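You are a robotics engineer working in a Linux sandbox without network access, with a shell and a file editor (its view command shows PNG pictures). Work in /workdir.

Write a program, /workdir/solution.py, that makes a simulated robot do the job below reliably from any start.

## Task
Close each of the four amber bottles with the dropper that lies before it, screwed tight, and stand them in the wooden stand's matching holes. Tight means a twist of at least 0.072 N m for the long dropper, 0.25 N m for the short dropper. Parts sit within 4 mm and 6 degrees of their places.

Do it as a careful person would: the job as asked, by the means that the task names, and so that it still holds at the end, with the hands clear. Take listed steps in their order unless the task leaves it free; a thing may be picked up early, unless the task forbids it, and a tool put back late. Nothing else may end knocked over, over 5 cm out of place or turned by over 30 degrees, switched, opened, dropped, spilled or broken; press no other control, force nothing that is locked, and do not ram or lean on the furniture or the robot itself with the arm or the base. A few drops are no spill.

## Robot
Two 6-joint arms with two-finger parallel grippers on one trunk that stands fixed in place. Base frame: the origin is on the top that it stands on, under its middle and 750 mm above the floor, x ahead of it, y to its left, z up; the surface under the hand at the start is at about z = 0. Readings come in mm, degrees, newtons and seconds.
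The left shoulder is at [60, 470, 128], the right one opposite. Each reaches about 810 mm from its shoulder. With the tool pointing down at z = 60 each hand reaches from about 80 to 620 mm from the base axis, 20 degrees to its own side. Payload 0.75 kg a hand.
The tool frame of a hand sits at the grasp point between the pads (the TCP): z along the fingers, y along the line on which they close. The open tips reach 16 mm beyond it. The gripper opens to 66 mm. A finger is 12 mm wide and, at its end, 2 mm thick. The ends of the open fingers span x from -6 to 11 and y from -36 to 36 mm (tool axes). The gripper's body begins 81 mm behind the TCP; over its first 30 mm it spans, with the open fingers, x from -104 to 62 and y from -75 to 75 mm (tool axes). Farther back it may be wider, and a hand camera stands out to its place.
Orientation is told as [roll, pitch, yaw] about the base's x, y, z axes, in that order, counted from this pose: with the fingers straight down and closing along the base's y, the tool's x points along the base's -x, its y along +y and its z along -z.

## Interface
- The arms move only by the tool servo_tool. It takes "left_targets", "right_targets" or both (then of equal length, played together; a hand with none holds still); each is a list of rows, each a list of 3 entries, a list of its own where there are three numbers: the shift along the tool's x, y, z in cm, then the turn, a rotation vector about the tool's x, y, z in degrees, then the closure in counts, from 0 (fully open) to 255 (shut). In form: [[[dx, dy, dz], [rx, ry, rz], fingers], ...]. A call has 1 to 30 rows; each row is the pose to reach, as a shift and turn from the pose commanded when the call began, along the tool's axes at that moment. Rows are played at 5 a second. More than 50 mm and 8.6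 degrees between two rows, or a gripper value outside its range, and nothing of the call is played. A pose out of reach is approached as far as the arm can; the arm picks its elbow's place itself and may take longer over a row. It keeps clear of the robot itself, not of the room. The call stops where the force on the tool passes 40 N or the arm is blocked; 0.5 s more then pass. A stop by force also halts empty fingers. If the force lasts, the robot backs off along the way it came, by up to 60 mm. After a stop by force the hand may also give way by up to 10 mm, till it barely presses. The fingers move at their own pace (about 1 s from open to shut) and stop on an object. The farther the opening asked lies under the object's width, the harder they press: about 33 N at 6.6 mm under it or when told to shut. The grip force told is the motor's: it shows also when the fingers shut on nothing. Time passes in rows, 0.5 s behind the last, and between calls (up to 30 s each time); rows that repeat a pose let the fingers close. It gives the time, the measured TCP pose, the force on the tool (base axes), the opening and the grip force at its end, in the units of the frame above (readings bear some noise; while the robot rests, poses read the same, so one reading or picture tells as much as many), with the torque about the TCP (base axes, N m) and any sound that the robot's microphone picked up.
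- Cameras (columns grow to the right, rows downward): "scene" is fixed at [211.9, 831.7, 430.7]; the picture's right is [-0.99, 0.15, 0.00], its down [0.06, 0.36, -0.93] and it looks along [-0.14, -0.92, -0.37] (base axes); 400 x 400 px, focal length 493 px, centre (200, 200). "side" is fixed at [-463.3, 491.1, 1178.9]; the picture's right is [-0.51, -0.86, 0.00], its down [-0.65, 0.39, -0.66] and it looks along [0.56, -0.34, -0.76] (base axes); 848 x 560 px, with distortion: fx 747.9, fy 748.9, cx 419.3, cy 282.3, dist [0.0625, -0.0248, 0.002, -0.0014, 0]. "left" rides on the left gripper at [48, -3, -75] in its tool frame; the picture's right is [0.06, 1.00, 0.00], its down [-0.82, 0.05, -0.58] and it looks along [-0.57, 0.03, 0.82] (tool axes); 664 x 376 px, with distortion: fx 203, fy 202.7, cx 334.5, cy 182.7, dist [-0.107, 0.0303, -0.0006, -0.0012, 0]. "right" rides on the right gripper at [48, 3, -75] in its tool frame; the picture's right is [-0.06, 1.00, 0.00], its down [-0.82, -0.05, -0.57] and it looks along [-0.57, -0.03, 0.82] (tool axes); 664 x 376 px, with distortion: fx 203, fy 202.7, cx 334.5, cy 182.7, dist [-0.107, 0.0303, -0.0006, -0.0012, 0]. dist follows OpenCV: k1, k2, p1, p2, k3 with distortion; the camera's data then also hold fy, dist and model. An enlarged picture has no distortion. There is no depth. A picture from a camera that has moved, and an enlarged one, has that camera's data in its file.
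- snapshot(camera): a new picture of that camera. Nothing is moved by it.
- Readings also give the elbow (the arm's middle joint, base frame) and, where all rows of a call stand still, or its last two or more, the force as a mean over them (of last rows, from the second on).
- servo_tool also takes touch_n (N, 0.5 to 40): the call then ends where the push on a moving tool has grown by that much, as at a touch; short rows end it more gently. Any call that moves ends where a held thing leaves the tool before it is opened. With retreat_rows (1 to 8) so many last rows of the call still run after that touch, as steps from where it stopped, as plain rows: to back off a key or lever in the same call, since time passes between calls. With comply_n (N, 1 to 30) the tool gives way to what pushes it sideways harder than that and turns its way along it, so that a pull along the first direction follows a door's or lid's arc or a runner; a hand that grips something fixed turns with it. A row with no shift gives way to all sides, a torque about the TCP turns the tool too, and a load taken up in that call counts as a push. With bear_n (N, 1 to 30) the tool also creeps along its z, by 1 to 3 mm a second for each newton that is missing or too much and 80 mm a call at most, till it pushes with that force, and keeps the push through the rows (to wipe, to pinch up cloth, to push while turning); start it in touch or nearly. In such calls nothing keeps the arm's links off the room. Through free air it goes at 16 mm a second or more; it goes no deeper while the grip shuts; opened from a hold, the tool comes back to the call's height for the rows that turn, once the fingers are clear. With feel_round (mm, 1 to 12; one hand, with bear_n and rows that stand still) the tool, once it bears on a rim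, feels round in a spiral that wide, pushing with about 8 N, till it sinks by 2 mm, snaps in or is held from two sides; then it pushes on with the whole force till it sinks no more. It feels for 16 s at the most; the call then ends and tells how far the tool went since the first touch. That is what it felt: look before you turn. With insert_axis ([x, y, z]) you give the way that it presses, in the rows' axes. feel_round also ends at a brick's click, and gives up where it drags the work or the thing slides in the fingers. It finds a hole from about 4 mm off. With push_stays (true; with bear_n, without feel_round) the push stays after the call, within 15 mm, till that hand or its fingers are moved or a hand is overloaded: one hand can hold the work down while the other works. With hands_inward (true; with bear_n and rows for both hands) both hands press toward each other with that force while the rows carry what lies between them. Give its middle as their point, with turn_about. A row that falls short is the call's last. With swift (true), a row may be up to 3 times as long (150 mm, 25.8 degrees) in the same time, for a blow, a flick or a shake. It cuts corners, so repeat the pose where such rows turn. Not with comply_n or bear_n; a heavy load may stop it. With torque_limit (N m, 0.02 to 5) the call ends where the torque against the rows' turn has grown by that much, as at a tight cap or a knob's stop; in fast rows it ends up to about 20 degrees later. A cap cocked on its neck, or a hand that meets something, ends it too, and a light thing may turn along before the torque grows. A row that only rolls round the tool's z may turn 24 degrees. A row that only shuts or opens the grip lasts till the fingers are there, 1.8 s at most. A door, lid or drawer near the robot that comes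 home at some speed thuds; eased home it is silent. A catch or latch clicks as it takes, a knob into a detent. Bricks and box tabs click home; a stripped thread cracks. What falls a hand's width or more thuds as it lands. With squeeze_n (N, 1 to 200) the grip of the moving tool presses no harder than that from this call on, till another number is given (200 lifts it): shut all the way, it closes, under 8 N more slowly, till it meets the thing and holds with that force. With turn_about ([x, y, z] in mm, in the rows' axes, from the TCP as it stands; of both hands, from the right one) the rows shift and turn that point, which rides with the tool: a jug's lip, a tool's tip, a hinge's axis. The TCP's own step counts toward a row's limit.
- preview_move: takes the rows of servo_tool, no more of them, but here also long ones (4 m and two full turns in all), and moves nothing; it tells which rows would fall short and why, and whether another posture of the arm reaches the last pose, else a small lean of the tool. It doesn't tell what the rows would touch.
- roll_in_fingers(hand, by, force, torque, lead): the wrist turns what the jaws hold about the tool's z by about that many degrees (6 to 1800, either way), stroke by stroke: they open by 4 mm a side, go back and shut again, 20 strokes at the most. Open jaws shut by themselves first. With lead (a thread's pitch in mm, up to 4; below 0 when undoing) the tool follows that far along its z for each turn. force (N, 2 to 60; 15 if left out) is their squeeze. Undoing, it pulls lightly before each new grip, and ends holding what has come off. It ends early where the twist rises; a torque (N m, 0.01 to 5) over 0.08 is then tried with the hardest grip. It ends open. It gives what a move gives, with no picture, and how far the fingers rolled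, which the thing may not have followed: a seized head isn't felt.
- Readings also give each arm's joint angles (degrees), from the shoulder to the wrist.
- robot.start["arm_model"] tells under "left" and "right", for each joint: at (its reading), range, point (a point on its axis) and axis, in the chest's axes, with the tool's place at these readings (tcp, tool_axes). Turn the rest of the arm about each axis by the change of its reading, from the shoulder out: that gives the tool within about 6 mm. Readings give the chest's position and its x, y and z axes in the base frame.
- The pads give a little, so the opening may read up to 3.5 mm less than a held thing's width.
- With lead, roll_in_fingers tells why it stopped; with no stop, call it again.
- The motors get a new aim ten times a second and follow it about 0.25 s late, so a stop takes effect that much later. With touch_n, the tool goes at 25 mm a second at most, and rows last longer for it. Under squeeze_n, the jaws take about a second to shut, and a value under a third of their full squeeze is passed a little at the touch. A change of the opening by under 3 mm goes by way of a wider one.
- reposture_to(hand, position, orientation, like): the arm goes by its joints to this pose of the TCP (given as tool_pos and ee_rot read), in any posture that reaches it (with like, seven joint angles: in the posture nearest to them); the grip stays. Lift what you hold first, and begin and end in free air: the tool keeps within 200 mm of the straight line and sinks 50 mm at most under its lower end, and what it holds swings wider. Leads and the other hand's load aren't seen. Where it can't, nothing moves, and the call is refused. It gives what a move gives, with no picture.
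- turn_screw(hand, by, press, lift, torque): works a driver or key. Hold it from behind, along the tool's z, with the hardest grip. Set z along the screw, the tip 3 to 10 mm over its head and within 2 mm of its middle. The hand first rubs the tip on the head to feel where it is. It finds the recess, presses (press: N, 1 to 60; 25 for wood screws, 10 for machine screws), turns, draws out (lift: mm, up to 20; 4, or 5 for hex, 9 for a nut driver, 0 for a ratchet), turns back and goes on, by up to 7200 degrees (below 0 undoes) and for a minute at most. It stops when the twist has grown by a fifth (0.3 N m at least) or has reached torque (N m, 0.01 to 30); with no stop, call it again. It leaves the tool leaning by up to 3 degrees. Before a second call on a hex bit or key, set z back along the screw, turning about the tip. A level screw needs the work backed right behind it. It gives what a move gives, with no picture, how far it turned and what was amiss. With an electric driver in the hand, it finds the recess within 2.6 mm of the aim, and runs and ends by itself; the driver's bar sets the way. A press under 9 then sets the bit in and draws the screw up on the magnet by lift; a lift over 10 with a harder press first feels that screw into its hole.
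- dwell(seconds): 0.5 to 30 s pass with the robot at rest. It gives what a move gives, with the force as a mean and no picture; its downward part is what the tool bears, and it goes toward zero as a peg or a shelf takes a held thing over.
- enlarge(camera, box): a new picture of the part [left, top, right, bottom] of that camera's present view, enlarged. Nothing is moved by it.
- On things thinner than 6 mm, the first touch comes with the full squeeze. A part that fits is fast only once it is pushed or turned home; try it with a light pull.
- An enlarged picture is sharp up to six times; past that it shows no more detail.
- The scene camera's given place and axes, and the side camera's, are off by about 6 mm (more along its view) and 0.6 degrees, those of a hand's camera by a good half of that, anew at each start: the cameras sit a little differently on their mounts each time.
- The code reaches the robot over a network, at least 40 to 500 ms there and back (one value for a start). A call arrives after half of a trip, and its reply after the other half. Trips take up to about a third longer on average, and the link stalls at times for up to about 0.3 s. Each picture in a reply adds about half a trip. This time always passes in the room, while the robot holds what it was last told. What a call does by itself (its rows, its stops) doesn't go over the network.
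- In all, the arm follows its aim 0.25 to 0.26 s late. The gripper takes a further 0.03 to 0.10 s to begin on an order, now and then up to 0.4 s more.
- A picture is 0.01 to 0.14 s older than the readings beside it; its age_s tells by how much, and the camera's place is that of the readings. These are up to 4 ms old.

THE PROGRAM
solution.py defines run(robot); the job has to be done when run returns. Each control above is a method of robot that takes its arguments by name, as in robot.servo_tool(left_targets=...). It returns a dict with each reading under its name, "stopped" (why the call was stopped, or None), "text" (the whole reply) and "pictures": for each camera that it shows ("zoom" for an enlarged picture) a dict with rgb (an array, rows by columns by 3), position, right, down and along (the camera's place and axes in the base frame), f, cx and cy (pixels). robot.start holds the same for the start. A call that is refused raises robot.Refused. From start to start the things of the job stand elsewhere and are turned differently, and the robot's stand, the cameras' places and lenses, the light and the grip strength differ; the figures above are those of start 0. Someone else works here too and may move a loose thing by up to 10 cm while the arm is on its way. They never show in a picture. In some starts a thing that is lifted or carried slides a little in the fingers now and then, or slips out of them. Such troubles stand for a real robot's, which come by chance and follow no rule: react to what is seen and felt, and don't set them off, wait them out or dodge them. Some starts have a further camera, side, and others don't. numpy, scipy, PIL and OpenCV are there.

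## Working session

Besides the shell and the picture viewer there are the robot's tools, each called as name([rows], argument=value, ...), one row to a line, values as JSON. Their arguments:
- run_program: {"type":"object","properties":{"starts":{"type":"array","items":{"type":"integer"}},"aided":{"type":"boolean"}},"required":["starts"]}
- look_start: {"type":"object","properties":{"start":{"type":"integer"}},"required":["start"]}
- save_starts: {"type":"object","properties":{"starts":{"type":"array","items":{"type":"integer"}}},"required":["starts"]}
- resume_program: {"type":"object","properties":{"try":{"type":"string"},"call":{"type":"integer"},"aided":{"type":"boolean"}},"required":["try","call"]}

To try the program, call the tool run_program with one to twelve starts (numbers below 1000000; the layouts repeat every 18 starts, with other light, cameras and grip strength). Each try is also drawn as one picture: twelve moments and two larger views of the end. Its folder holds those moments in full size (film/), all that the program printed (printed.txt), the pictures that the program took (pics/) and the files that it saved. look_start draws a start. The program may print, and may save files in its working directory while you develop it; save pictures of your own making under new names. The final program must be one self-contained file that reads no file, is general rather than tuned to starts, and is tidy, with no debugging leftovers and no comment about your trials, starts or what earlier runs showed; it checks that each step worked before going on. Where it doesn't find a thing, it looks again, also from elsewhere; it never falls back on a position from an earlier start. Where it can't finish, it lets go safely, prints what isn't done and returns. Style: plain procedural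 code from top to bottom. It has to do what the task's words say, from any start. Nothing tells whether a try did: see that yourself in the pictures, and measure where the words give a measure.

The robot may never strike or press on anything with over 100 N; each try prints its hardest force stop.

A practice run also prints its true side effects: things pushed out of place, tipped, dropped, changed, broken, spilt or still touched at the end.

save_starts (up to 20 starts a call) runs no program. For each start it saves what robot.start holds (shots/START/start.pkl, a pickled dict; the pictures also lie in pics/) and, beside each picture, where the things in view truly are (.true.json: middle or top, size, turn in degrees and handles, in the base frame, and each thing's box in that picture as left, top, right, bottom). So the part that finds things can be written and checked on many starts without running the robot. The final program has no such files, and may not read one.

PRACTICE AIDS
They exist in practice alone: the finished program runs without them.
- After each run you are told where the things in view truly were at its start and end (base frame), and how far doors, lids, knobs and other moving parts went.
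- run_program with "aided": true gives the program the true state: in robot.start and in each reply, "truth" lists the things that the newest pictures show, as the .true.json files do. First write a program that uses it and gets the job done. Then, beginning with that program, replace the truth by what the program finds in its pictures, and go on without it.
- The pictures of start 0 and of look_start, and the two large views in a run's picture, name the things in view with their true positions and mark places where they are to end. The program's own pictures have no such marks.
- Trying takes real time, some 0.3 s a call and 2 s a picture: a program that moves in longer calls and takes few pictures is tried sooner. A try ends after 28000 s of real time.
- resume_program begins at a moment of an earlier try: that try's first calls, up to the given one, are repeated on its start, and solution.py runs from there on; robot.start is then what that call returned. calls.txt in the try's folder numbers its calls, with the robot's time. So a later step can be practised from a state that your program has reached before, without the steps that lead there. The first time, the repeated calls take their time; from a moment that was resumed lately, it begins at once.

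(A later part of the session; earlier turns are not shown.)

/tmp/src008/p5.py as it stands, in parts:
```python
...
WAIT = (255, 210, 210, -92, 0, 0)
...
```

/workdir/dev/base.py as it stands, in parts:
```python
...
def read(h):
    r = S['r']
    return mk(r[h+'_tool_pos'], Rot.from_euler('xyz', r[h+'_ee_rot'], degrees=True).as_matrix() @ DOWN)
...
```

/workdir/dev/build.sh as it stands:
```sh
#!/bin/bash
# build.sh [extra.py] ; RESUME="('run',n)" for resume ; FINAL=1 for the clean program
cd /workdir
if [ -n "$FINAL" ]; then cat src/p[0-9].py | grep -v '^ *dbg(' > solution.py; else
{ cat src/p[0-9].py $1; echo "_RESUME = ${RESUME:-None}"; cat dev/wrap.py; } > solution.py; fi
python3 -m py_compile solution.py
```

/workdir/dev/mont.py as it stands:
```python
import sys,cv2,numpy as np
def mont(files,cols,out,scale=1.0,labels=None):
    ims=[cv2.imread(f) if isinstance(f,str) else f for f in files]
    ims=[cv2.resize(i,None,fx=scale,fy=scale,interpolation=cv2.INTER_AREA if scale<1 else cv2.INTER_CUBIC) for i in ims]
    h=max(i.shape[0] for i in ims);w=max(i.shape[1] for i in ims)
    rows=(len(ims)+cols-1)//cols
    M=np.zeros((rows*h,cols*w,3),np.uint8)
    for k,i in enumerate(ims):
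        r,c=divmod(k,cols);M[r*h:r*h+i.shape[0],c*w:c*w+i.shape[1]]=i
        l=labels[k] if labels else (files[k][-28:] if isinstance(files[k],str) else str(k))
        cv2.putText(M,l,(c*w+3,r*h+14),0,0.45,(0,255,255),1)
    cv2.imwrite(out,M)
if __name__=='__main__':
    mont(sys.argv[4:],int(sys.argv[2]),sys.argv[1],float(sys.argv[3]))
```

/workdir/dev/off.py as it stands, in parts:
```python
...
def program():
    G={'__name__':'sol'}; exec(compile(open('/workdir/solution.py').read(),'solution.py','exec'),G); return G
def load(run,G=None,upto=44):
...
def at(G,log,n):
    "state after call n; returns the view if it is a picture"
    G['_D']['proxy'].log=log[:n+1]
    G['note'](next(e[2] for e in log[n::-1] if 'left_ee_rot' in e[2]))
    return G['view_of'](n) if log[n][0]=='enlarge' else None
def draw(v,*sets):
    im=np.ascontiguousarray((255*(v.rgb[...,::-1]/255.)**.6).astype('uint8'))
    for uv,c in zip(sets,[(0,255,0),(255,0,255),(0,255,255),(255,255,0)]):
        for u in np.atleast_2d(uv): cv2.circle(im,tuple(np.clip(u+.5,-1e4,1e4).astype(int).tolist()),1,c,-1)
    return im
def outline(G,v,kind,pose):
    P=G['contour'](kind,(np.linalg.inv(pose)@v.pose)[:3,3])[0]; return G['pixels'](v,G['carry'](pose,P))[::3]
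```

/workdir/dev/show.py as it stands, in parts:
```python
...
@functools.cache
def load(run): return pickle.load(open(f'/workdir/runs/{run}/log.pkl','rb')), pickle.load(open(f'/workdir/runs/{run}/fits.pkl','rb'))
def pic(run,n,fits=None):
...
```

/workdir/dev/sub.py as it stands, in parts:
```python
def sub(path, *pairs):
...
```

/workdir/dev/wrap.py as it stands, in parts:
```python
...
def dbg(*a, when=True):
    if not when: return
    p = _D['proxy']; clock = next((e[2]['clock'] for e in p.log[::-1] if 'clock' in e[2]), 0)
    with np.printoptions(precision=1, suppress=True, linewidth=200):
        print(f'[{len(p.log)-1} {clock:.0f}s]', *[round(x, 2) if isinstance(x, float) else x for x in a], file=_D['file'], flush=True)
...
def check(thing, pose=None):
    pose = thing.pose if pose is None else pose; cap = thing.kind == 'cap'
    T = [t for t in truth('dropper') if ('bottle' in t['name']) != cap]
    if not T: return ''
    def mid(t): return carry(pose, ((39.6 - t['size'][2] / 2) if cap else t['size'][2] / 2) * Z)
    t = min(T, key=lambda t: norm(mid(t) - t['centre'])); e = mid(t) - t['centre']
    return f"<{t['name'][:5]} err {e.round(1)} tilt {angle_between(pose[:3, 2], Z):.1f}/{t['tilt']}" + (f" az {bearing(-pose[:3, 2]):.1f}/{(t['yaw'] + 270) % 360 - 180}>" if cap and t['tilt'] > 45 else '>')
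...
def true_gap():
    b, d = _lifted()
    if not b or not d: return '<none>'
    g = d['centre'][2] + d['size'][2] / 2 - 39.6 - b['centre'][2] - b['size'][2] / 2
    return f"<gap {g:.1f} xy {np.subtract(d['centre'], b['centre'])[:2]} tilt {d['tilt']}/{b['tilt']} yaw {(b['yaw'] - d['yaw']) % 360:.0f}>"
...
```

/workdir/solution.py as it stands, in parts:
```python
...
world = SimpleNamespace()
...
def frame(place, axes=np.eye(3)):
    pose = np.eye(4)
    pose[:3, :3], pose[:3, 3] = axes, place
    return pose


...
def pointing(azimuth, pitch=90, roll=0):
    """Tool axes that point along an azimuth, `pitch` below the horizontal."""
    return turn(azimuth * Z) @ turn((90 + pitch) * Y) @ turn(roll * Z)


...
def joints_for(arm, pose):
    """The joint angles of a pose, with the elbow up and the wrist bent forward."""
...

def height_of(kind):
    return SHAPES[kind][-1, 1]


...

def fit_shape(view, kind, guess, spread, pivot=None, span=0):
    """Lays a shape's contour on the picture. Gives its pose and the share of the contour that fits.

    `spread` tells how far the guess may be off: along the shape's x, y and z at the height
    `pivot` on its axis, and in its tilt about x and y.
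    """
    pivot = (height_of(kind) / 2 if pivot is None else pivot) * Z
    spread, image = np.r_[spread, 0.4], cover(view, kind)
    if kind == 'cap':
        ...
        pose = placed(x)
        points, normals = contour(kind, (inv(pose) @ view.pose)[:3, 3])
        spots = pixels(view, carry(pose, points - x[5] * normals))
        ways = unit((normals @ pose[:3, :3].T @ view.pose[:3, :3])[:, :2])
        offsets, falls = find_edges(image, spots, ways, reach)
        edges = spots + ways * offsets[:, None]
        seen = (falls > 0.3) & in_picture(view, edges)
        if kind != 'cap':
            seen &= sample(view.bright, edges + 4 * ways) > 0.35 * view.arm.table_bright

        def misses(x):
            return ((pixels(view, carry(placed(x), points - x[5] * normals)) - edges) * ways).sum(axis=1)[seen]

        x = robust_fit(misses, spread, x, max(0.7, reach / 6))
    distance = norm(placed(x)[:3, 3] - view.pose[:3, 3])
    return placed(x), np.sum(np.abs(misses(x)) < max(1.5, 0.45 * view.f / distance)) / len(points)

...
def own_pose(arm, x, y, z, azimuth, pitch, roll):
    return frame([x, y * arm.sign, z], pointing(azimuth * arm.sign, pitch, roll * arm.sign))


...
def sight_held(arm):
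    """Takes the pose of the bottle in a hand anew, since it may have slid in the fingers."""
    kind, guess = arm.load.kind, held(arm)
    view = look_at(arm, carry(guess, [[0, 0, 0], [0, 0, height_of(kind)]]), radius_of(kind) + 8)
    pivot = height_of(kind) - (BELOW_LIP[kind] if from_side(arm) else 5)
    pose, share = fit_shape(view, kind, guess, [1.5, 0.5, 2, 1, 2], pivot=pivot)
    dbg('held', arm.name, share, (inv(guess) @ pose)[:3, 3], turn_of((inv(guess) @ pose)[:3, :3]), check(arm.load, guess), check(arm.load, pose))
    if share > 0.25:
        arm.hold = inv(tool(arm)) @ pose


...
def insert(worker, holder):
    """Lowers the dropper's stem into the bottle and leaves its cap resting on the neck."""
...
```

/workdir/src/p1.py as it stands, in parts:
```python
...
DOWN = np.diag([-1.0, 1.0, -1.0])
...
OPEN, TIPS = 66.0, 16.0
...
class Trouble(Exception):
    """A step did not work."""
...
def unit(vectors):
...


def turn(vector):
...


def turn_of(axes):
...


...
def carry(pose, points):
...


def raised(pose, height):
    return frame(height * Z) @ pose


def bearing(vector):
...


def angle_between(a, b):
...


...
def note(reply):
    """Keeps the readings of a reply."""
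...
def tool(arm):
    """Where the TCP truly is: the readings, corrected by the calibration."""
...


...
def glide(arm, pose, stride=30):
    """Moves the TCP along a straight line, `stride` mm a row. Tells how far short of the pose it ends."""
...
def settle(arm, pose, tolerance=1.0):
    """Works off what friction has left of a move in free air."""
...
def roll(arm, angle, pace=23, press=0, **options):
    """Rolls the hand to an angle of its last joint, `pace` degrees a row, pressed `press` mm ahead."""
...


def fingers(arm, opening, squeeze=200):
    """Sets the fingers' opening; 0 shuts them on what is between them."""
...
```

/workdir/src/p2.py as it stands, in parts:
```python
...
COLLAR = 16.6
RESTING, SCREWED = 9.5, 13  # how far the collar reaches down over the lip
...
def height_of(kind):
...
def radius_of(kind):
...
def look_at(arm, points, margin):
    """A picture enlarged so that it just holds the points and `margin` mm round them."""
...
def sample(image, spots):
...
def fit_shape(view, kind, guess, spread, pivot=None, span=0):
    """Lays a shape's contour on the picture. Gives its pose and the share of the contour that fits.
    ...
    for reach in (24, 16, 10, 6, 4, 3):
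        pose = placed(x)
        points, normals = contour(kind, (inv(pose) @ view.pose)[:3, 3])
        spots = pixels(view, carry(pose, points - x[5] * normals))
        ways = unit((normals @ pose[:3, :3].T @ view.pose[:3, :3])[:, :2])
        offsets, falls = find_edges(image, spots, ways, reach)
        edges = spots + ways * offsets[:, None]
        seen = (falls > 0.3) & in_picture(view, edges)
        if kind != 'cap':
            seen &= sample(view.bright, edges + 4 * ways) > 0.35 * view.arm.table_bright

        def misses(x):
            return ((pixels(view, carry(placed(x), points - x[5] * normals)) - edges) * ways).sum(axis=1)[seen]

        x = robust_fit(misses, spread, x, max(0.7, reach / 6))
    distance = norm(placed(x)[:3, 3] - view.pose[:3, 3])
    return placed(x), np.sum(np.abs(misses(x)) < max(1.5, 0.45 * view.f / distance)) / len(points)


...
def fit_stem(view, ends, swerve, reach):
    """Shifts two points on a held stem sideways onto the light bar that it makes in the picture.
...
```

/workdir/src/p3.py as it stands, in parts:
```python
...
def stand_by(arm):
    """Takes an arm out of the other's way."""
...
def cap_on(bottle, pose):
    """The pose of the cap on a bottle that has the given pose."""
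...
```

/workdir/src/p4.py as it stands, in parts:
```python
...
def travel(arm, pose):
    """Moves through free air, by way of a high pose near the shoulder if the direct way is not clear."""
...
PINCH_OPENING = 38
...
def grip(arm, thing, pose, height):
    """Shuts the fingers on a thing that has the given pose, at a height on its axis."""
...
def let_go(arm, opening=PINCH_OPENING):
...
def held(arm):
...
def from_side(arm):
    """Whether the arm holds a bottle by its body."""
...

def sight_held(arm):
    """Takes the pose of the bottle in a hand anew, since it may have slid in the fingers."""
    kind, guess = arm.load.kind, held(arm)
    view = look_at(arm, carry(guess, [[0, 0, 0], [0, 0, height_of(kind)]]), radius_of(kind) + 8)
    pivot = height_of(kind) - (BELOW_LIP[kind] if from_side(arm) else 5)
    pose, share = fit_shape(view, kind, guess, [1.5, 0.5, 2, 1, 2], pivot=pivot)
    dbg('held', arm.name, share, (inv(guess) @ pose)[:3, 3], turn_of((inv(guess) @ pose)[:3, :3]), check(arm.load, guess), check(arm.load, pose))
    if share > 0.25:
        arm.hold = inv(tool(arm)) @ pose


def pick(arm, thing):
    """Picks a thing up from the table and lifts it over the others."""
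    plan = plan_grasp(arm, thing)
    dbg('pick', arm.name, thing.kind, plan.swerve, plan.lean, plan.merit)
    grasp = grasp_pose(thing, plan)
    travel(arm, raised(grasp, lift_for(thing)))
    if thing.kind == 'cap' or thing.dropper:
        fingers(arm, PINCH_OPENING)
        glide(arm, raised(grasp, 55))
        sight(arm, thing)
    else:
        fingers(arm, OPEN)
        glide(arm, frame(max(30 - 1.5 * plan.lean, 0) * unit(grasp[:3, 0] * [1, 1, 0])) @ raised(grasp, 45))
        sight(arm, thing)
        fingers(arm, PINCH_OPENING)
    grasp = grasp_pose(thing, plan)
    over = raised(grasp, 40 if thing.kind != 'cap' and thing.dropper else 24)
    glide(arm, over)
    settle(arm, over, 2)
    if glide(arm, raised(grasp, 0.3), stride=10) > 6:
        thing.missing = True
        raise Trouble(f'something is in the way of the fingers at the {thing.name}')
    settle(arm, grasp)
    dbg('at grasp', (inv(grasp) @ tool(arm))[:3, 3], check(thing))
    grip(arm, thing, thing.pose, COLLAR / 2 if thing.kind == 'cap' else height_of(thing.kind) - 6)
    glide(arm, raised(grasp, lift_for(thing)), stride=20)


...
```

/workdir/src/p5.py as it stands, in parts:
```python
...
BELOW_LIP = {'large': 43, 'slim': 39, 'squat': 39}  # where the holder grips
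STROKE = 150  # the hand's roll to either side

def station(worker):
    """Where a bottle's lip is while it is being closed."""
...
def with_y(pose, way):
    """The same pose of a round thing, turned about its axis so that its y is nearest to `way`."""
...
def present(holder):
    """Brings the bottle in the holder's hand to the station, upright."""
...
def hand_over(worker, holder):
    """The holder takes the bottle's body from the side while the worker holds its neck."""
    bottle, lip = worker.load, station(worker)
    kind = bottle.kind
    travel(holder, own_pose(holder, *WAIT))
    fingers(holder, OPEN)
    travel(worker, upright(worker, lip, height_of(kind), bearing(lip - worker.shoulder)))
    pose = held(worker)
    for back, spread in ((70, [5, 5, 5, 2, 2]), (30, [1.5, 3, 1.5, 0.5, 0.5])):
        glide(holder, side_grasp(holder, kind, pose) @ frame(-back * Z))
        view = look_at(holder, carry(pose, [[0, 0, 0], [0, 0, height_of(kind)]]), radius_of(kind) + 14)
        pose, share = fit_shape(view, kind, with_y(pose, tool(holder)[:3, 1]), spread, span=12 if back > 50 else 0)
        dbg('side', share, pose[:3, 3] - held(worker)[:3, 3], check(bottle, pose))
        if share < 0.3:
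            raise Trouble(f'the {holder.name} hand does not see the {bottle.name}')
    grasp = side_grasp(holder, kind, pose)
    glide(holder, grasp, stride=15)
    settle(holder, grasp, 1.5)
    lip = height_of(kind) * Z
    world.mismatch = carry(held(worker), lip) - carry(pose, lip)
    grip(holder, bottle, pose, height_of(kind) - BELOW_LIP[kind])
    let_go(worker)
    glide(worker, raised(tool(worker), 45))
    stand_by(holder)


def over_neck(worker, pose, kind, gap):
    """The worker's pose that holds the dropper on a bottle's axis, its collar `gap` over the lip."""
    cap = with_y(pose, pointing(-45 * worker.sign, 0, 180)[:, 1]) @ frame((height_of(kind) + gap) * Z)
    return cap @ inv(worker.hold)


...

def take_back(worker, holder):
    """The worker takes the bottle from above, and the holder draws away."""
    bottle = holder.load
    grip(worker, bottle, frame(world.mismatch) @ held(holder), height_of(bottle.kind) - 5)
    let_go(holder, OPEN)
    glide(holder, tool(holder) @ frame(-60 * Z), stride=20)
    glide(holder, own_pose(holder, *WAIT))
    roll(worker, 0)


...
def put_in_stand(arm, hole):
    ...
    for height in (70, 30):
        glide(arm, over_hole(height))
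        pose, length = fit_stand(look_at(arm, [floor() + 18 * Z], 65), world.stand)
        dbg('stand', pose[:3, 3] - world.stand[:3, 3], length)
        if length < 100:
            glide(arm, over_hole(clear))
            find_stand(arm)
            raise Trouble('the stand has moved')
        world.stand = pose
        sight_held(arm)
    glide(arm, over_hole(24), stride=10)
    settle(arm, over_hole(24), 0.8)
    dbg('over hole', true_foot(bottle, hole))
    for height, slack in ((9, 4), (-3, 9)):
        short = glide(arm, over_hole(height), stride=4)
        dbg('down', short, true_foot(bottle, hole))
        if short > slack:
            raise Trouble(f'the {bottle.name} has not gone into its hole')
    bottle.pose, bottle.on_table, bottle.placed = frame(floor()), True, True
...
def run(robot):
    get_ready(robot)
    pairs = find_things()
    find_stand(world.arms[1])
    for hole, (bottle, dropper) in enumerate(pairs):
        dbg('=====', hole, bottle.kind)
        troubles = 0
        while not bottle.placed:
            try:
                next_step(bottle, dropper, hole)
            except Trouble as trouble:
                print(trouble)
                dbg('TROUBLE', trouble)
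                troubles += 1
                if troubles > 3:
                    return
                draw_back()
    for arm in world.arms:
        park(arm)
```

View /workdir/pics/m1.png

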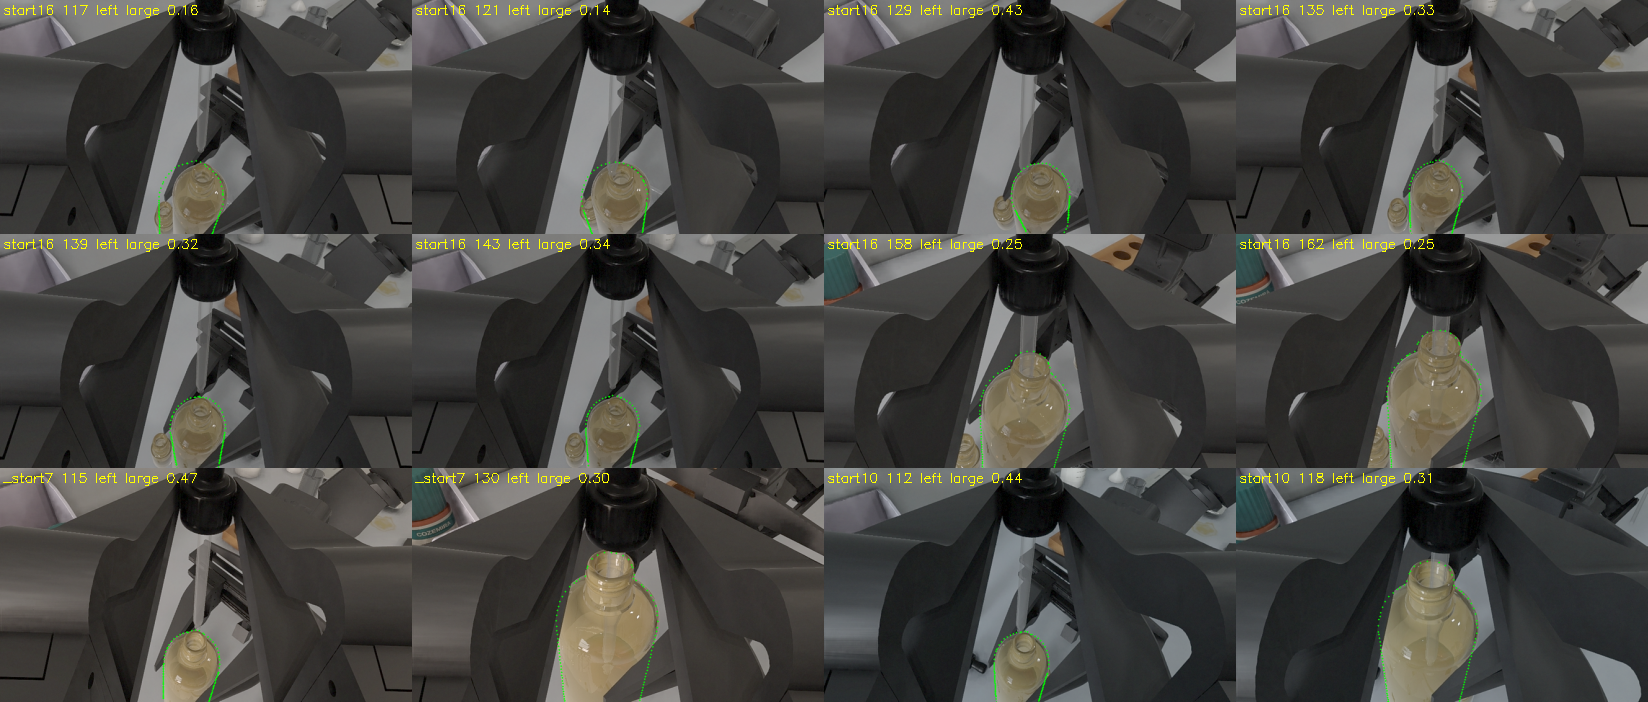

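```bash
cd /workdir && cat > /tmp/r1.py <<'E'
import sys; sys.path.insert(0,'dev')
from off import *
G,log=load('010_start16'); globals().update({k:v for k,v in G.items() if k[0]!='_' and k not in('log',)})
L,R=world.arms
for arm in (L,R):
  for az in (-45,-30,-20,-10):
    print(arm.name,az,[joints_for(arm,frame([250,50*arm.sign,z],pointing(az*arm.sign,0,180))).round(0) for z in (195,335)])
for az in (92,88,85):
    print('holder',az,joints_for(R,frame([250,50,160],pointing(az,0,0))).round(0),joints_for(R,frame([255,-250,210],pointing(az,0,0))).round(0))
print(joints_for(L,own_pose(L,250,150,260,-45,90,0)))
E
python3 /tmp/r1.py
cat > /tmp/r2.py <<'E'
import sys; sys.path.insert(0,'dev')
from off import *
from mont import mont
import re
src=open('/workdir/solution.py').read()
ims=[];labs=[]
for run,ns in (('010_start16',(117,121,135,143,158,162)),('010_start7',(115,130)),('010_start10',(112,118)),('010_start4',(333,336))):
    G={'__name__':'sol'}; exec(compile(src.replace("> 0.35 * view.arm.table_bright","> DARK * view.arm.table_bright"),'s','exec'),G)
    G,log=load(run,G); W=G['world']; L,R=W.arms
    for n in ns:
        v=at(G,log,n); kind='slim' if n>300 else 'large'; h=G['height_of'](kind)
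        t=G['tool'](R); pose=t@G['frame']([0,0,0],G['turn']([0,-90,0]))@G['frame']([0,0,-(h-G['BELOW_LIP'][kind])])
        pose=G['with_y'](pose,G['tool'](L)[:3,1]); outs=[]
        for dark in (0.35,0):
            G['DARK']=dark
            p,s=G['fit_shape'](v,kind,pose,[.05,5,5,.02,.02],pivot=h-20,span=12); outs.append(outline(G,v,kind,p))
            print(run,n,dark,round(s,2),(np.linalg.inv(pose)@p)[:3,3])
        ims.append(draw(v,*outs)[v.rgb.shape[0]//5:,150:-150]); labs.append(f'{run[4:]} {n}')
mont(ims,6,'/workdir/pics/m1.png',.75,labs)
E
python3 /tmp/r2.py
```

```text
left -45 [array([-80.,  16., 123., 137.,  58.,  26.]), array([-80.,  -0., 109., 115.,  39.,  59.])]
left -30 [array([-87.,  22., 115., 115.,  68.,  39.]), array([-87.,   7., 102., 102.,  59.,  68.])]
left -20 [array([-90.,  26., 108., 104.,  75.,  44.]), array([-90.,  12.,  95.,  96.,  71.,  71.])]
left -10 [array([-91.,  31., 100.,  96.,  83.,  49.]), array([-91.,  19.,  88.,  93.,  81.,  74.])]
right -45 [array([  80.,   16.,  123., -137.,   58.,  -26.]), array([  80.,   -0.,  109., -115.,   39.,  -59.])]
right -30 [array([  87.,   22.,  115., -115.,   68.,  -39.]), array([  87.,    7.,  102., -102.,   59.,  -68.])]
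right -20 [array([  90.,   26.,  108., -104.,   75.,  -44.]), array([ 90.,  12.,  95., -96.,  71., -71.])]
right -10 [array([ 91.,  31., 100., -96.,  83., -49.]), array([ 91.,  19.,  88., -93.,  81., -74.])]
holder 92 [  58.   34.  103.  138.   56. -153.] [   6.    1.  138.   93.   87. -138.]
holder 88 [  60.   33.  105.  145.   54. -157.] [   6.   -2.  140.   96.   85. -139.]
holder 85 [  62.   33.  106.  150.   53. -161.] [   7.   -4.  142.   99.   82. -139.]
[-59.3  14.   69.3   0.   96.6 -14.3]
010_start16 117 0.35 0.09 [ 0.  -9.8 10.4]
010_start16 117 0 0.41 [-0.   2.2  0. ]
010_start16 121 0.35 0.19 [ 0.  -2.3 -3.7]
010_start16 121 0 0.35 [-0.   2.3 -1.7]
010_start16 135 0.35 0.34 [-0.   2.8 -0.2]
010_start16 135 0 0.53 [-0.   2.6  0.4]
010_start16 143 0.35 0.3 [-0.   2.5 -0.7]
010_start16 143 0 0.5 [-0.   2.3 -0.1]
010_start16 158 0.35 0.26 [-0.   2.4 -2.7]
010_start16 158 0 0.4 [-0.   2.4 -2.5]
010_start16 162 0.35 0.25 [-0.   2.6 -3.5]
010_start16 162 0 0.38 [-0.   2.5 -3.4]
010_start7 115 0.35 0.33 [-0.   2.2  2.1]
010_start7 115 0 0.4 [-0.   2.1  3.1]
010_start7 130 0.35 0.21 [ 0.   2.1 -2.4]
010_start7 130 0 0.27 [ 0.   2.5 -3. ]
010_start10 112 0.35 0.42 [-0.   1.5 -3.5]
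010_start10 112 0 0.6 [-0.   1.1 -2.5]
010_start10 118 0.35 0.25 [-0.   0.9 -5.7]
010_start10 118 0 0.36 [-0.   0.8 -5.2]
010_start4 333 0.35 0.27 [ 0.   3.2 -4.2]
010_start4 333 0 0.57 [ 0.   3.3 -4.5]
010_start4 336 0.35 0.25 [-0.   3.1 -7. ]
010_start4 336 0 0.51 [ 0.   3.4 -7.2]
```

View /workdir/pics/m1.png

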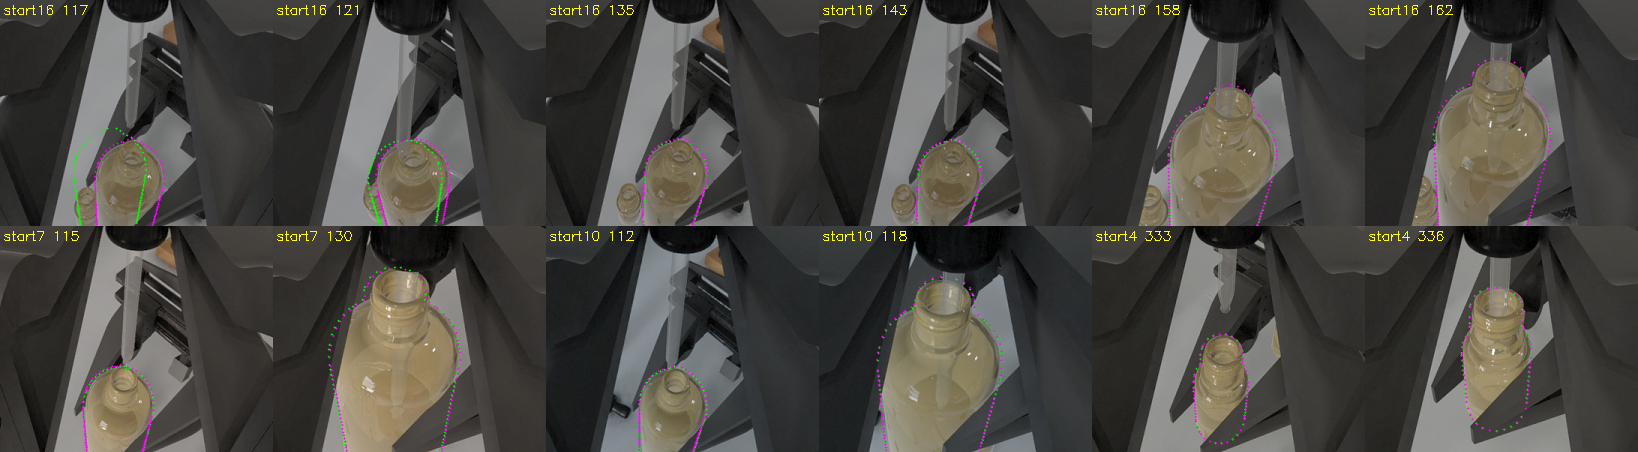

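```bash
cd /workdir && cp solution.py dev/sol_010.py && cat dev/replay.py && cat > /tmp/r3.py <<'E'
import sys,io,pickle,numpy as np
np.set_printoptions(precision=1,suppress=True,linewidth=200)
src=open('/workdir/dev/sol_010.py').read().replace("> 0.35 * view.arm.table_bright","> DARK * view.arm.table_bright")
run,upto=sys.argv[1],int(sys.argv[2])
G={'__name__':'sol','DARK':.35}; exec(compile(src,'s','exec'),G)
log=pickle.load(open(f'/workdir/runs/{run}/log.pkl','rb'))
G['_D']['proxy']=p=G['_Proxy'](None,log,upto); G['_D']['file']=io.StringIO()
f0=G['fit_shape']
def f(view,kind,guess,spread,pivot=None,span=0):
    G['DARK']=.35; a,s=f0(view,kind,guess,spread,pivot,span)
    if kind!='cap' and view.n>66:
        G['DARK']=0; b,t=f0(view,kind,guess,spread,pivot,span); fn=sys._getframe(1).f_code.co_name
        if fn!='line_up':
          lip=G['height_of'](kind)*np.array([0,0,1.])
          def d(q): r=np.linalg.inv(guess)@q; return G['carry'](r,lip)-lip, G['turn_of'](r[:3,:3])[:2]
          print(view.n,fn,kind,round(s,2),*d(a),'|',round(t,2),*d(b))
    return a,s
G['fit_shape']=f
try: G['_run0'](p)
except SystemExit as e: print(e)
E
python3 /tmp/r3.py 010_start4 330 & python3 /tmp/r3.py 010_start16 112 > /tmp/o1; python3 /tmp/r3.py 010_start7 112 >> /tmp/o1;  python3 /tmp/r3.py 010_start10 112 >> /tmp/o1; wait; cat /tmp/o1
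```

```text
# replay.py RUN [upto] : runs the built solution.py on a recorded log, offline
import sys,pickle
src=open('/workdir/solution.py').read(); G={'__name__':'sol'}; exec(compile(src,'solution.py','exec'),G)
n=len(pickle.load(open(f'/workdir/runs/{sys.argv[1]}/log.pkl','rb')))-1
G['_RESUME']=(sys.argv[1],int(sys.argv[2]) if len(sys.argv)>2 else n)
try: G['run'](None)
except SystemExit as e: print(e)
pickle.dump(G['_D'].get('fits',[]),open(f'/workdir/runs/{sys.argv[1]}/fits.pkl','wb'))
75 sight large 0.81 [ 0.2 -0.3  0.1] [0.4 0.5] | 0.81 [ 0.2 -0.3  0.1] [0.4 0.5]
88 hand_over large 0.82 [ 2.  -1.4  1.7] [0.1 1.4] | 0.87 [ 1.8 -1.5  1.6] [0.2 1.5]
90 hand_over large 0.57 [-0.5  0.   0.2] [-0.   0.1] | 0.7 [-0.7 -0.   0.3] [0.  0.2]
109 sight_held large 0.61 [-0.4  0.6  2.2] [0.3 0.9] | 0.68 [-0.4  0.7  2.2] [0.2 0.9]
the left hand lost the large bottle
253 sight_held large 0.71 [8.5 0.1 0. ] [-0.1  5. ] | 0.71 [8.5 0.1 0. ] [-0.1  5. ]
276 sight_held large 0.24 [2.1 0.5 1.4] [-1.1  1.6] | 0.3 [ 2.2 -0.4  1.7] [0.7 1.6]
279 sight_held large 0.2 [2.2 0.2 1.2] [-0.4  2.4] | 0.31 [1.8 0.3 1.6] [-0.4  0.8]
293 sight slim 0.9 [ 0.8 -1.  -0. ] [0.2 0.1] | 0.9 [ 0.8 -1.  -0. ] [0.2 0.1]
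307 hand_over slim 0.72 [ 4.1 -1.5  1.6] [0.6 1.8] | 0.77 [ 3.6 -1.8  1.4] [0.9 1.8]
309 hand_over slim 0.65 [0.7 0.4 1.3] [-0.2  0.3] | 0.71 [0.8 0.1 1.3] [0.2 0.3]
327 sight_held slim 0.59 [-2.4  0.8 -0.4] [ 0.1 -1.5] | 0.82 [-2.8  0.8 -0.8] [ 0.2 -1.6]
end of replay
75 sight large 0.58 [ 1.4 -0.8  0.4] [0.4 0.5] | 0.58 [ 1.4 -0.8  0.4] [0.4 0.5]
86 hand_over large 0.77 [3.2 0.7 3. ] [0. 2.] | 0.84 [2.8 0.5 2.9] [0.2 2.1]
88 hand_over large 0.54 [-0.  0. -0.] [0.1 0.2] | 0.64 [-0.3 -0.1  0.1] [0.2 0.4]
110 sight_held large 0.5 [-0.8  0.9  3.7] [0.  0.8] | 0.57 [-1.1  1.   3.4] [-0.   0.5]
end of replay
74 sight large 0.94 [ 0.  -2.   0.3] [ 0.9 -0. ] | 0.94 [ 0.  -2.   0.3] [ 0.9 -0. ]
87 hand_over large 0.77 [4.1 0.5 4.1] [-0.4  2.4] | 0.86 [3.8 0.3 4.1] [-0.3  2.5]
89 hand_over large 0.53 [ 0.4 -0.2  0.5] [0.  0.3] | 0.6 [ 0.3 -0.3  0.6] [0.1 0.3]
108 sight_held large 0.49 [-1.6  0.4  2.4] [ 0.4 -0.3] | 0.55 [-1.8  0.5  2.1] [ 0.3 -0.6]
end of replay
74 sight large 0.99 [ 0.9 -2.3  0.1] [0.7 0.4] | 0.99 [ 0.9 -2.3  0.1] [0.7 0.4]
85 hand_over large 0.7 [1.6 0.1 3.9] [ 0.5 -0.2] | 0.66 [-5.7 -0.2  1. ] [ 0.7 -1.6]
87 hand_over large 0.6 [-0.   0.   0.6] [-0.1  0.2] | 0.73 [-0.7 -0.3  0.6] [0.1 0. ]
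105 sight_held large 0.45 [ 1.8 -0.3  1. ] [0.3 2. ] | 0.63 [ 1.3 -0.   0.1] [0.1 1.9]
end of replay
```

```bash
cd /workdir && cat > /tmp/r4.py <<'E'
import pickle,numpy as np
log=pickle.load(open('/workdir/runs/010_start4/log.pkl','rb'))
print(log[190][2]['text'])
T=np.array([e[2]['right_torque'] for e in log[3:22] if 'right_torque' in e[2]]); print(T.mean(0),T.std(0))
# last-joint lag during the strokes
cmd=None
for n in list(range(172,194))+list(range(380,399)):
    name,kw,r=log[n]
    if 'left_targets' not in kw: continue
    d=kw['left_targets'][-1][1][2]; q=r['left_joint angles'][-1]
    cmd=q if cmd is None or abs(cmd+d-q)>10 else cmd+d
    print(n,'d %.1f q %.1f lag %.2f'%(d,q,cmd-q),r['left_torque'][2],r['left_gripper_width'],r['left_grasp_force'],kw.get('squeeze_n',''))
E
python3 /tmp/r4.py | cut -c1-200 | grep -v '^truth'
```

```text
clock: 337.7
left_tool_pos: [236.1, 45.2, 217.3]
left_ee_rot: [1.1, 1.3, 48.0]
left_contact_force: [-1.6, -0.7, -0.6]
left_torque: [-0.18, -0.09, 0.16]
left_gripper_width: 20.7
left_grasp_force: 8.6
left_joint angles: [66.8, 21.0, 0.0, 63.2, 1.7, 96.3, 114.9]
left_elbow: [122.1, 318.1, 388.6]
right_tool_pos: [248.1, 46.0, 175.3]
right_ee_rot: [-139.4, -83.5, -127.9]
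right_contact_force: [0.1, 2.5, -0.4]
right_torque: [-0.13, -0.05, -0.06]
right_gripper_width: 38.0
right_grasp_force: 32.7
right_joint angles: [58.0, 23.1, 0.0, 114.7, 139.3, 60.9, -158.2]
right_elbow: [152.6, -325.0, 380.1]
left joints allow a turn about the tool's z of: [280.0, -60.0]
chest position: [-0.0, 0.2, 127.9]
chest axes: [[1.0, 0.0, 0.0], [0.0, 1.0, 0.0], [0.0, 0.0, 1.0]]
[-0.02666667 -0.02111111 -0.01888889] [0.01632993 0.02726188 0.01968894]
172 d -0.2 q 150.5 lag 0.00 0.01 33.4 0.0 
173 d 0.0 q 150.6 lag -0.10 0.0 20.6 6.9 8
174 d 0.0 q 150.6 lag -0.10 -0.01 20.6 7.1 
175 d 48.0 q 103.0 lag 0.00 0.03 20.6 7.0 
176 d 48.0 q 54.9 lag 0.00 0.03 20.6 7.0 
177 d 48.0 q 7.2 lag 0.00 0.02 20.6 6.2 
178 d 48.0 q -41.1 lag 0.00 0.02 20.7 7.0 
179 d 48.0 q -88.8 lag 0.00 0.05 20.7 7.9 
180 d 48.0 q -136.8 lag 0.00 0.05 21.0 7.4 
181 d 0.0 q -137.3 lag 0.50 -0.01 34.0 0.1 200
182 d -287.3 q 149.3 lag 0.00 0.0 34.0 0.1 
183 d -0.9 q 150.3 lag -1.92 0.02 34.0 0.0 
184 d 0.4 q 150.1 lag -1.30 0.02 34.0 0.1 
185 d -0.0 q 150.0 lag -1.20 0.01 34.0 0.0 
186 d 0.0 q 149.9 lag -1.10 0.0 20.8 8.8 8
187 d 0.0 q 149.9 lag -1.10 0.04 20.8 9.2 
188 d 0.0 q 149.9 lag -1.10 0.04 20.8 9.1 8
189 d 12.0 q 138.1 lag 0.00 0.06 20.8 9.1 
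190 d 24.0 q 114.9 lag 0.00 0.16 20.7 8.6 
191 d 0.0 q 114.9 lag 0.00 0.11 20.6 10.3 12
192 d 12.0 q 102.3 lag 0.00 0.09 19.7 9.4 
193 d 24.0 q 78.0 lag 0.00 0.0 13.8 8.6 
380 d 0.0 q 150.3 lag 0.00 0.0 20.7 7.4 8
381 d 0.0 q 150.3 lag 0.00 -0.04 20.7 7.2 
382 d 48.0 q 102.4 lag 0.00 0.01 20.7 7.5 
383 d 48.0 q 54.7 lag 0.00 0.01 20.7 6.6 
384 d 48.0 q 6.7 lag 0.00 0.07 20.7 7.3 
385 d 48.0 q -41.3 lag 0.00 0.1 20.8 7.8 
386 d 48.0 q -89.6 lag 0.00 0.0 20.5 6.2 
387 d 0.0 q -89.8 lag 0.20 0.06 34.3 0.0 200
388 d -239.8 q 149.7 lag 0.00 0.01 34.3 0.0 
389 d -0.4 q 150.6 lag -1.32 0.0 34.3 0.1 
390 d 0.6 q 150.0 lag -0.11 -0.03 34.3 0.1 
391 d 0.0 q 149.9 lag -0.01 -0.03 20.6 4.8 8
392 d 0.0 q 149.9 lag -0.01 -0.02 20.6 5.0 
393 d 0.0 q 149.9 lag -0.01 -0.02 20.6 4.8 8
394 d 12.0 q 138.3 lag 0.00 0.08 20.8 5.1 
395 d 24.0 q 114.6 lag 0.00 0.09 20.4 7.8 
396 d 0.0 q 114.4 lag 0.20 0.11 20.0 9.6 12
397 d 12.0 q 102.3 lag 0.00 0.1 19.6 10.1 
398 d 24.0 q 78.8 lag 0.00 0.09 19.6 9.9 
```

```bash
cd /workdir && cat dev/sub.py && cat > /tmp/e1.py <<'E'
import sys; sys.path.insert(0,'/workdir/dev')
from sub import sub
sub('src/p2.py',("""        if kind != 'cap':
            seen &= sample(view.bright, edges + 4 * ways) > 0.35 * view.arm.table_bright
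""",""))
s=open('src/p4.py').read()
a,b=s.index('def sight_held'),s.index('def pick(')
s=s[:a]+'''def sight_held(arm):
    """Takes the pose of the bottle in a hand anew if it has slid in the fingers."""
    kind, guess = arm.load.kind, held(arm)
    ends = [[0, 0, 0], [0, 0, height_of(kind)]]
    view = look_at(arm, carry(guess, ends), radius_of(kind) + 8)
    pivot = height_of(kind) - (BELOW_LIP[kind] if from_side(arm) else 5)
    pose, share = fit_shape(view, kind, guess, [1.5, 0.5, 2, 1, 2], pivot=pivot)
    dbg('held', arm.name, share, (inv(guess) @ pose)[:3, 3], turn_of((inv(guess) @ pose)[:3, :3]), check(arm.load, guess), check(arm.load, pose))
    if share > 0.45 and norm(carry(pose, ends) - carry(guess, ends), axis=1).max() > 4:
        arm.hold = inv(tool(arm)) @ pose


'''+s[b:]
open('src/p4.py','w').write(s)
s=open('src/p5.py').read()
a,b=s.index('def over_neck'),s.index('def take_back')
s=s[:a]+'''def presented(holder):
    """The pose of the holder's bottle as the worker must take it, since the two arms' errors differ."""
    return frame(world.mismatch) @ held(holder)


def over_neck(worker, pose, kind, gap):
    """The worker's pose that holds the dropper on a bottle's axis, its collar `gap` over the lip."""
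    cap = with_y(pose, pointing(-20 * worker.sign, 0, 180)[:, 1]) @ frame((height_of(kind) + gap) * Z)
    return cap @ inv(worker.hold)


def line_up(worker, holder, length, first):
    """Measures where the stem is beside the bottle's axis, corrects for it and tells how far off it was.

    Each hand's camera tells that across its own line of sight, so the errors of the two arms drop out.
    `length` is how much of the stem is in view. The first look also tells how the dropper leans in
    the fingers, the later one how high the lip is.
    """
    kind, cap, axis = holder.load.kind, held(worker), held(holder)[:3, 2]
    ends, lip = carry(cap, [[0, 0, -3], [0, 0, -length]]), height_of(kind) * Z
    ways, gaps = [axis], [[0, 0]]
    for arm, shift, spread, reach in ((holder, -world.mismatch, 1.5, 13), (worker, np.zeros(3), 5, 1.5)):
        guess = with_y(frame(shift) @ presented(holder), tool(arm)[:3, 1])
        view = look_at(arm, np.vstack([ends + shift, carry(guess, lip - 36 * Z)]), radius_of(kind) + 4)
        bottle, share = fit_shape(view, kind, guess, [0.05, spread, spread, 0.02, 0.02], span=12 * (arm is worker))
        stem, clearness = fit_stem(view, ends + shift, 0.15 * length if first else 0.4, reach)
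        eye, mouth = view.pose[:3, 3], carry(bottle, lip)
        ways.append(unit(np.cross(axis, mouth - eye)))
        gaps.append((stem - mouth) @ ways[-1])
        dbg(' stem', arm.name, share, float(clearness), gaps[-1], (inv(guess) @ bottle)[:3, 3])
        if share < 0.12 or (arm is holder and clearness < 0.35):
            raise Trouble('the stem and the neck are not seen clearly')
    upper, lower = np.linalg.solve(ways, gaps).T
    if first:
        lean = np.degrees(np.cross(cap[:3, 2], unit(axis * (length - 3) + upper - lower)))
        worker.hold = worker.hold @ frame(-3 * Z, turn(lean @ cap[:3, :3])) @ frame(3 * Z)
    error = ends[0] - upper - carry(presented(holder), lip)
    rise = np.linalg.lstsq(np.c_[axis, eye - mouth], eye - ends[0] + upper, rcond=None)[0][0] + error @ axis
    world.mismatch = world.mismatch + error + ((0 if first else np.clip(rise, -10, 10)) - error @ axis) * axis
    dbg('line up', upper, lower, 'rise', rise, world.mismatch, collar_gap(worker, holder), true_gap())
    return max(norm(upper), norm(lower))


def collar_gap(worker, holder):
    return (inv(presented(holder)) @ held(worker))[2, 3] - height_of(holder.load.kind)


def seat(worker, holder):
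    """Lowers the collar over the neck. If it stays on the lip, slides it round in a spiral till it drops."""
    kind = holder.load.kind
    goal = over_neck(worker, presented(holder), kind, 4)
    glide(worker, goal, stride=8)
    settle(worker, goal, 0.8)
    dbg('over lip', collar_gap(worker, holder), true_gap())
    glide(worker, over_neck(worker, presented(holder), kind, -RESTING - 1), stride=4)
    for i in range(1, 26):
        dbg(' seat', i, collar_gap(worker, holder), (inv(presented(holder)) @ held(worker))[:2, 3], true_gap())
        if collar_gap(worker, holder) < -5.5:
            return
        aside = frame(0.8 * np.sqrt(i) * turn(200 * np.sqrt(i) * Z)[:, 0])
        glide(worker, over_neck(worker, aside @ presented(holder), kind, collar_gap(worker, holder) - 0.3))
    raise Trouble('the collar does not go over the neck')


def insert(worker, holder):
    """Lowers the dropper's stem into the bottle and leaves its cap resting on the neck."""
    bottle, dropper = holder.load, worker.load
    kind, stem = bottle.kind, dropper.stem
    stand_by(holder)
    sight_held(holder)
    if tool(worker)[2, 0] < 0.5:
        travel(worker, own_pose(worker, 250, 150, 260, -20, 90, 0))
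    travel(worker, over_neck(worker, frame(station(worker) - height_of(kind) * Z), kind, stem + 30))
    present(holder)
    for gap, length, first in ((stem + 15, stem - 9, True), (24, 16, False)):
        for _ in range(4):
            goal = over_neck(worker, presented(holder), kind, gap)
            glide(worker, goal, stride=12)
            if collar_gap(worker, holder) > gap + 7:
                raise Trouble('the stem has met the lip')
            settle(worker, goal, 1.5)
            if line_up(worker, holder, length, first) < 2.5:
                break
        else:
            raise Trouble('the stem does not line up with the neck')
    seat(worker, holder)
    glide(worker, over_neck(worker, presented(holder), kind, -RESTING), stride=4)
    dbg('down', collar_gap(worker, holder), true_gap())
    bottle.dropper = dropper
    let_go(worker)
    glide(worker, tool(worker) @ frame(-40 * Z), stride=15)
    dbg('released', true_gap())
    glide(worker, raised(tool(worker), 60))


def over_cap(worker, holder, angle, height=0):
    """The worker's pose from above, `height` over its place round the collar, its last joint at an angle."""
    cap = cap_on(holder.load, presented(holder))
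    azimuth = bearing(cap[:3, 3] - worker.shoulder) - angle - worker.offset[5]
    return with_y(cap, pointing(azimuth)[:, 1]) @ frame((2 + TIPS + height) * Z, DOWN)


def reach_over(worker, holder):
    """Takes the worker's open hand over the neck of the bottle that the holder presents."""
    present(holder)
    if tool(worker)[2, 0] > 0.5:
        glide(worker, over_cap(worker, holder, STROKE * worker.sign, 55))
    else:
        travel(worker, over_cap(worker, holder, np.clip(worker.read[5], -STROKE, STROKE), 55))


def sight_cap(worker, holder):
    """Takes the place of the cap on the held bottle anew. Tells by how much it is cocked."""
    guess = cap_on(holder.load, presented(holder))
    view = look_at(worker, carry(guess, [[0, 0, 0], [0, 0, height_of('cap')]]), 20)
    seen, share = fit_shape(view, 'cap', guess, [3, 3, 3, 3, 3], pivot=COLLAR / 2, span=8)
    cocked = angle_between(seen[:3, 2], guess[:3, 2])
    dbg('cap', share, carry(seen, COLLAR / 2 * Z) - carry(guess, COLLAR / 2 * Z), cocked, check(holder.load.dropper, seen), true_gap())
    if share < 0.4:
        holder.load.dropper.missing, holder.load.dropper = True, None
        raise Trouble(f'the dropper is not on the {holder.load.name}')
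    world.mismatch = world.mismatch + carry(seen, COLLAR / 2 * Z) - carry(guess, COLLAR / 2 * Z)
    return cocked


def pinch_collar(worker, holder, angle, squeeze):
    """Takes a new, well centred grip on the collar, with the last joint at an angle."""
    fingers(worker, PINCH_OPENING)
    roll(worker, angle)
    glide(worker, over_cap(worker, holder, angle, 45))
    cocked = sight_cap(worker, holder)
    goal = over_cap(worker, holder, angle)
    glide(worker, goal, stride=15)
    settle(worker, goal, 1.0)
    extra_look(worker, holder)
    fingers(worker, 0, squeeze)
    return cocked


def twist(arm):
    """The mean twist that a resting hand keeps up about its axis."""
    return np.mean([-tool(arm)[:3, 2] @ note(world.robot.dwell(seconds=0.5))[arm.name + '_torque'] for _ in range(4)])


def screw(worker, holder):
    """Turns the cap down from above, stroke by stroke, till it bears the twist that is asked for."""
    reach_over(worker, holder)
    turned = 0
    for _ in range(5):
        pinch_collar(worker, holder, -STROKE, 15)
        reply = roll(worker, STROKE, pace=8.5, press=2.5, torque_limit=0.1)
        turned += worker.read[5] + STROKE
        dbg('stroke', turned, reply[worker.name + '_torque'][2], worker.width, true_gap())
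        if reply['stopped']:
            break
    for _ in range(3):
        pinch_collar(worker, holder, -STROKE, 200)
        for _ in range(10):
            reply = roll(worker, worker.read[5] + 2, pace=1)
            dbg(' tighten', worker.read[5], reply[worker.name + '_torque'][2], worker.width, reply[worker.name + '_grasp_force'], true_gap())
            if reply[worker.name + '_torque'][2] > TIGHT and twist(worker) > TIGHT:
                after_tight(worker, holder)
                holder.load.tight = True
                return
    raise Trouble(f'the {holder.load.name} does not get tight')


'''+s[b:]
s=s.replace("STROKE = 150  # the hand's roll to either side","STROKE = 120  # the hand's roll to either side\nTIGHT = 0.32  # N m: the greater twist asked for, and the wrist's own friction on top")
s=s.replace("""    grip(worker, bottle, frame(world.mismatch) @ held(holder), height_of(bottle.kind) - 5)
""","""    fingers(worker, PINCH_OPENING)
    roll(worker, 0)
    goal = over_cap(worker, holder, 0)
    glide(worker, goal)
    settle(worker, goal, 1.5)
    grip(worker, bottle, presented(holder), height_of(bottle.kind) - 5)
""").replace("""    glide(holder, own_pose(holder, *WAIT))
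    roll(worker, 0)
""","""    glide(holder, own_pose(holder, *WAIT))
    sight_held(worker)
""").replace("""        world.stand = pose
        sight_held(arm)
""","""        world.stand = pose
""")
open('src/p5.py','w').write(s)
E
python3 /tmp/e1.py && cat > dev/x2.py <<'E'

def extra_look(worker, holder):
    guess = cap_on(holder.load, presented(holder))
    view = look_at(worker, carry(guess, [[0, 0, 0], [0, 0, height_of('cap')]]), 20)
    seen, share = fit_shape(view, 'cap', guess, [2, 2, 2, 2, 2], pivot=COLLAR / 2, span=5)
    dbg('  near', share, carry(inv(tool(worker)) @ seen, COLLAR / 2 * Z), carry(inv(tool(worker)) @ guess, COLLAR / 2 * Z))

def after_tight(worker, holder):
    dbg('TIGHT', twist(worker), true_gap())
    if holder.load.kind == 'squat': return
    for i in range(6):
        r = roll(worker, worker.read[5] + 2, pace=1)
        dbg('  more', worker.read[5], r[worker.name + '_torque'][2], r[holder.name + '_torque'][2], worker.width, true_gap())
        if worker.width < 19.3: break

_seat0 = seat
def seat(worker, holder):
    keep = world.mismatch
    if holder.load.kind != 'squat':
        for off in ([2.0, 0, 0], [-1, -2.2, 0]):
            world.mismatch = keep + off; dbg('OFFSET', off)
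            try: _seat0(worker, holder)
            except Trouble as t: dbg(t)
            glide(worker, raised(tool(worker), 16), stride=6)
    world.mismatch = keep; dbg('OFFSET none')
    _seat0(worker, holder)
E
sed -i 's/if troubles > 3:/if troubles > 1:/' src/p5.py; grep -n "def roll" -A4 src/p1.py; dev/build.sh dev/x2.py && echo ok
```

```text
def sub(path, *pairs):
    path='/workdir/'+path; s=open(path).read()
    for a,b in pairs:
        if isinstance(a,tuple):
            i=s.index(a[0]); k=s.index(a[1],i) if a[1] else len(s); s=s[:i]+b+s[k:]
        else:
            assert s.count(a)==1,(path,a,s.count(a))
            s=s.replace(a,b)
    open(path,'w').write(s)
194:def roll(arm, angle, pace=23, press=0, **options):
195-    """Rolls the hand to an angle of its last joint, `pace` degrees a row, pressed `press` mm ahead."""
196-    parts = np.linspace(0, angle - arm.read[5], int(abs(angle - arm.read[5]) / pace) + 2)
197-    return servo(arm, [(press * Z, part * Z) for part in parts], **options)
198-
ok
```

```bash
cd /workdir && python3 - <<'E'
import sys; sys.path.insert(0,'dev')
from sub import sub
sub('src/p5.py',("pace=8.5","pace=9"),
("world.mismatch = carry(held(worker), lip) - carry(pose, lip)","world.mismatch = world.mismatch_above = carry(held(worker), lip) - carry(pose, lip)"),
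("""    present(holder)
    if tool(worker)[2, 0] > 0.5:""","""    present(holder)
    world.mismatch = world.mismatch_above
    if tool(worker)[2, 0] > 0.5:"""),
("pivot=COLLAR / 2, span=8)","pivot=COLLAR / 2, span=12)"))
E
dev/build.sh dev/x2.py
```

```text
(no output)
```

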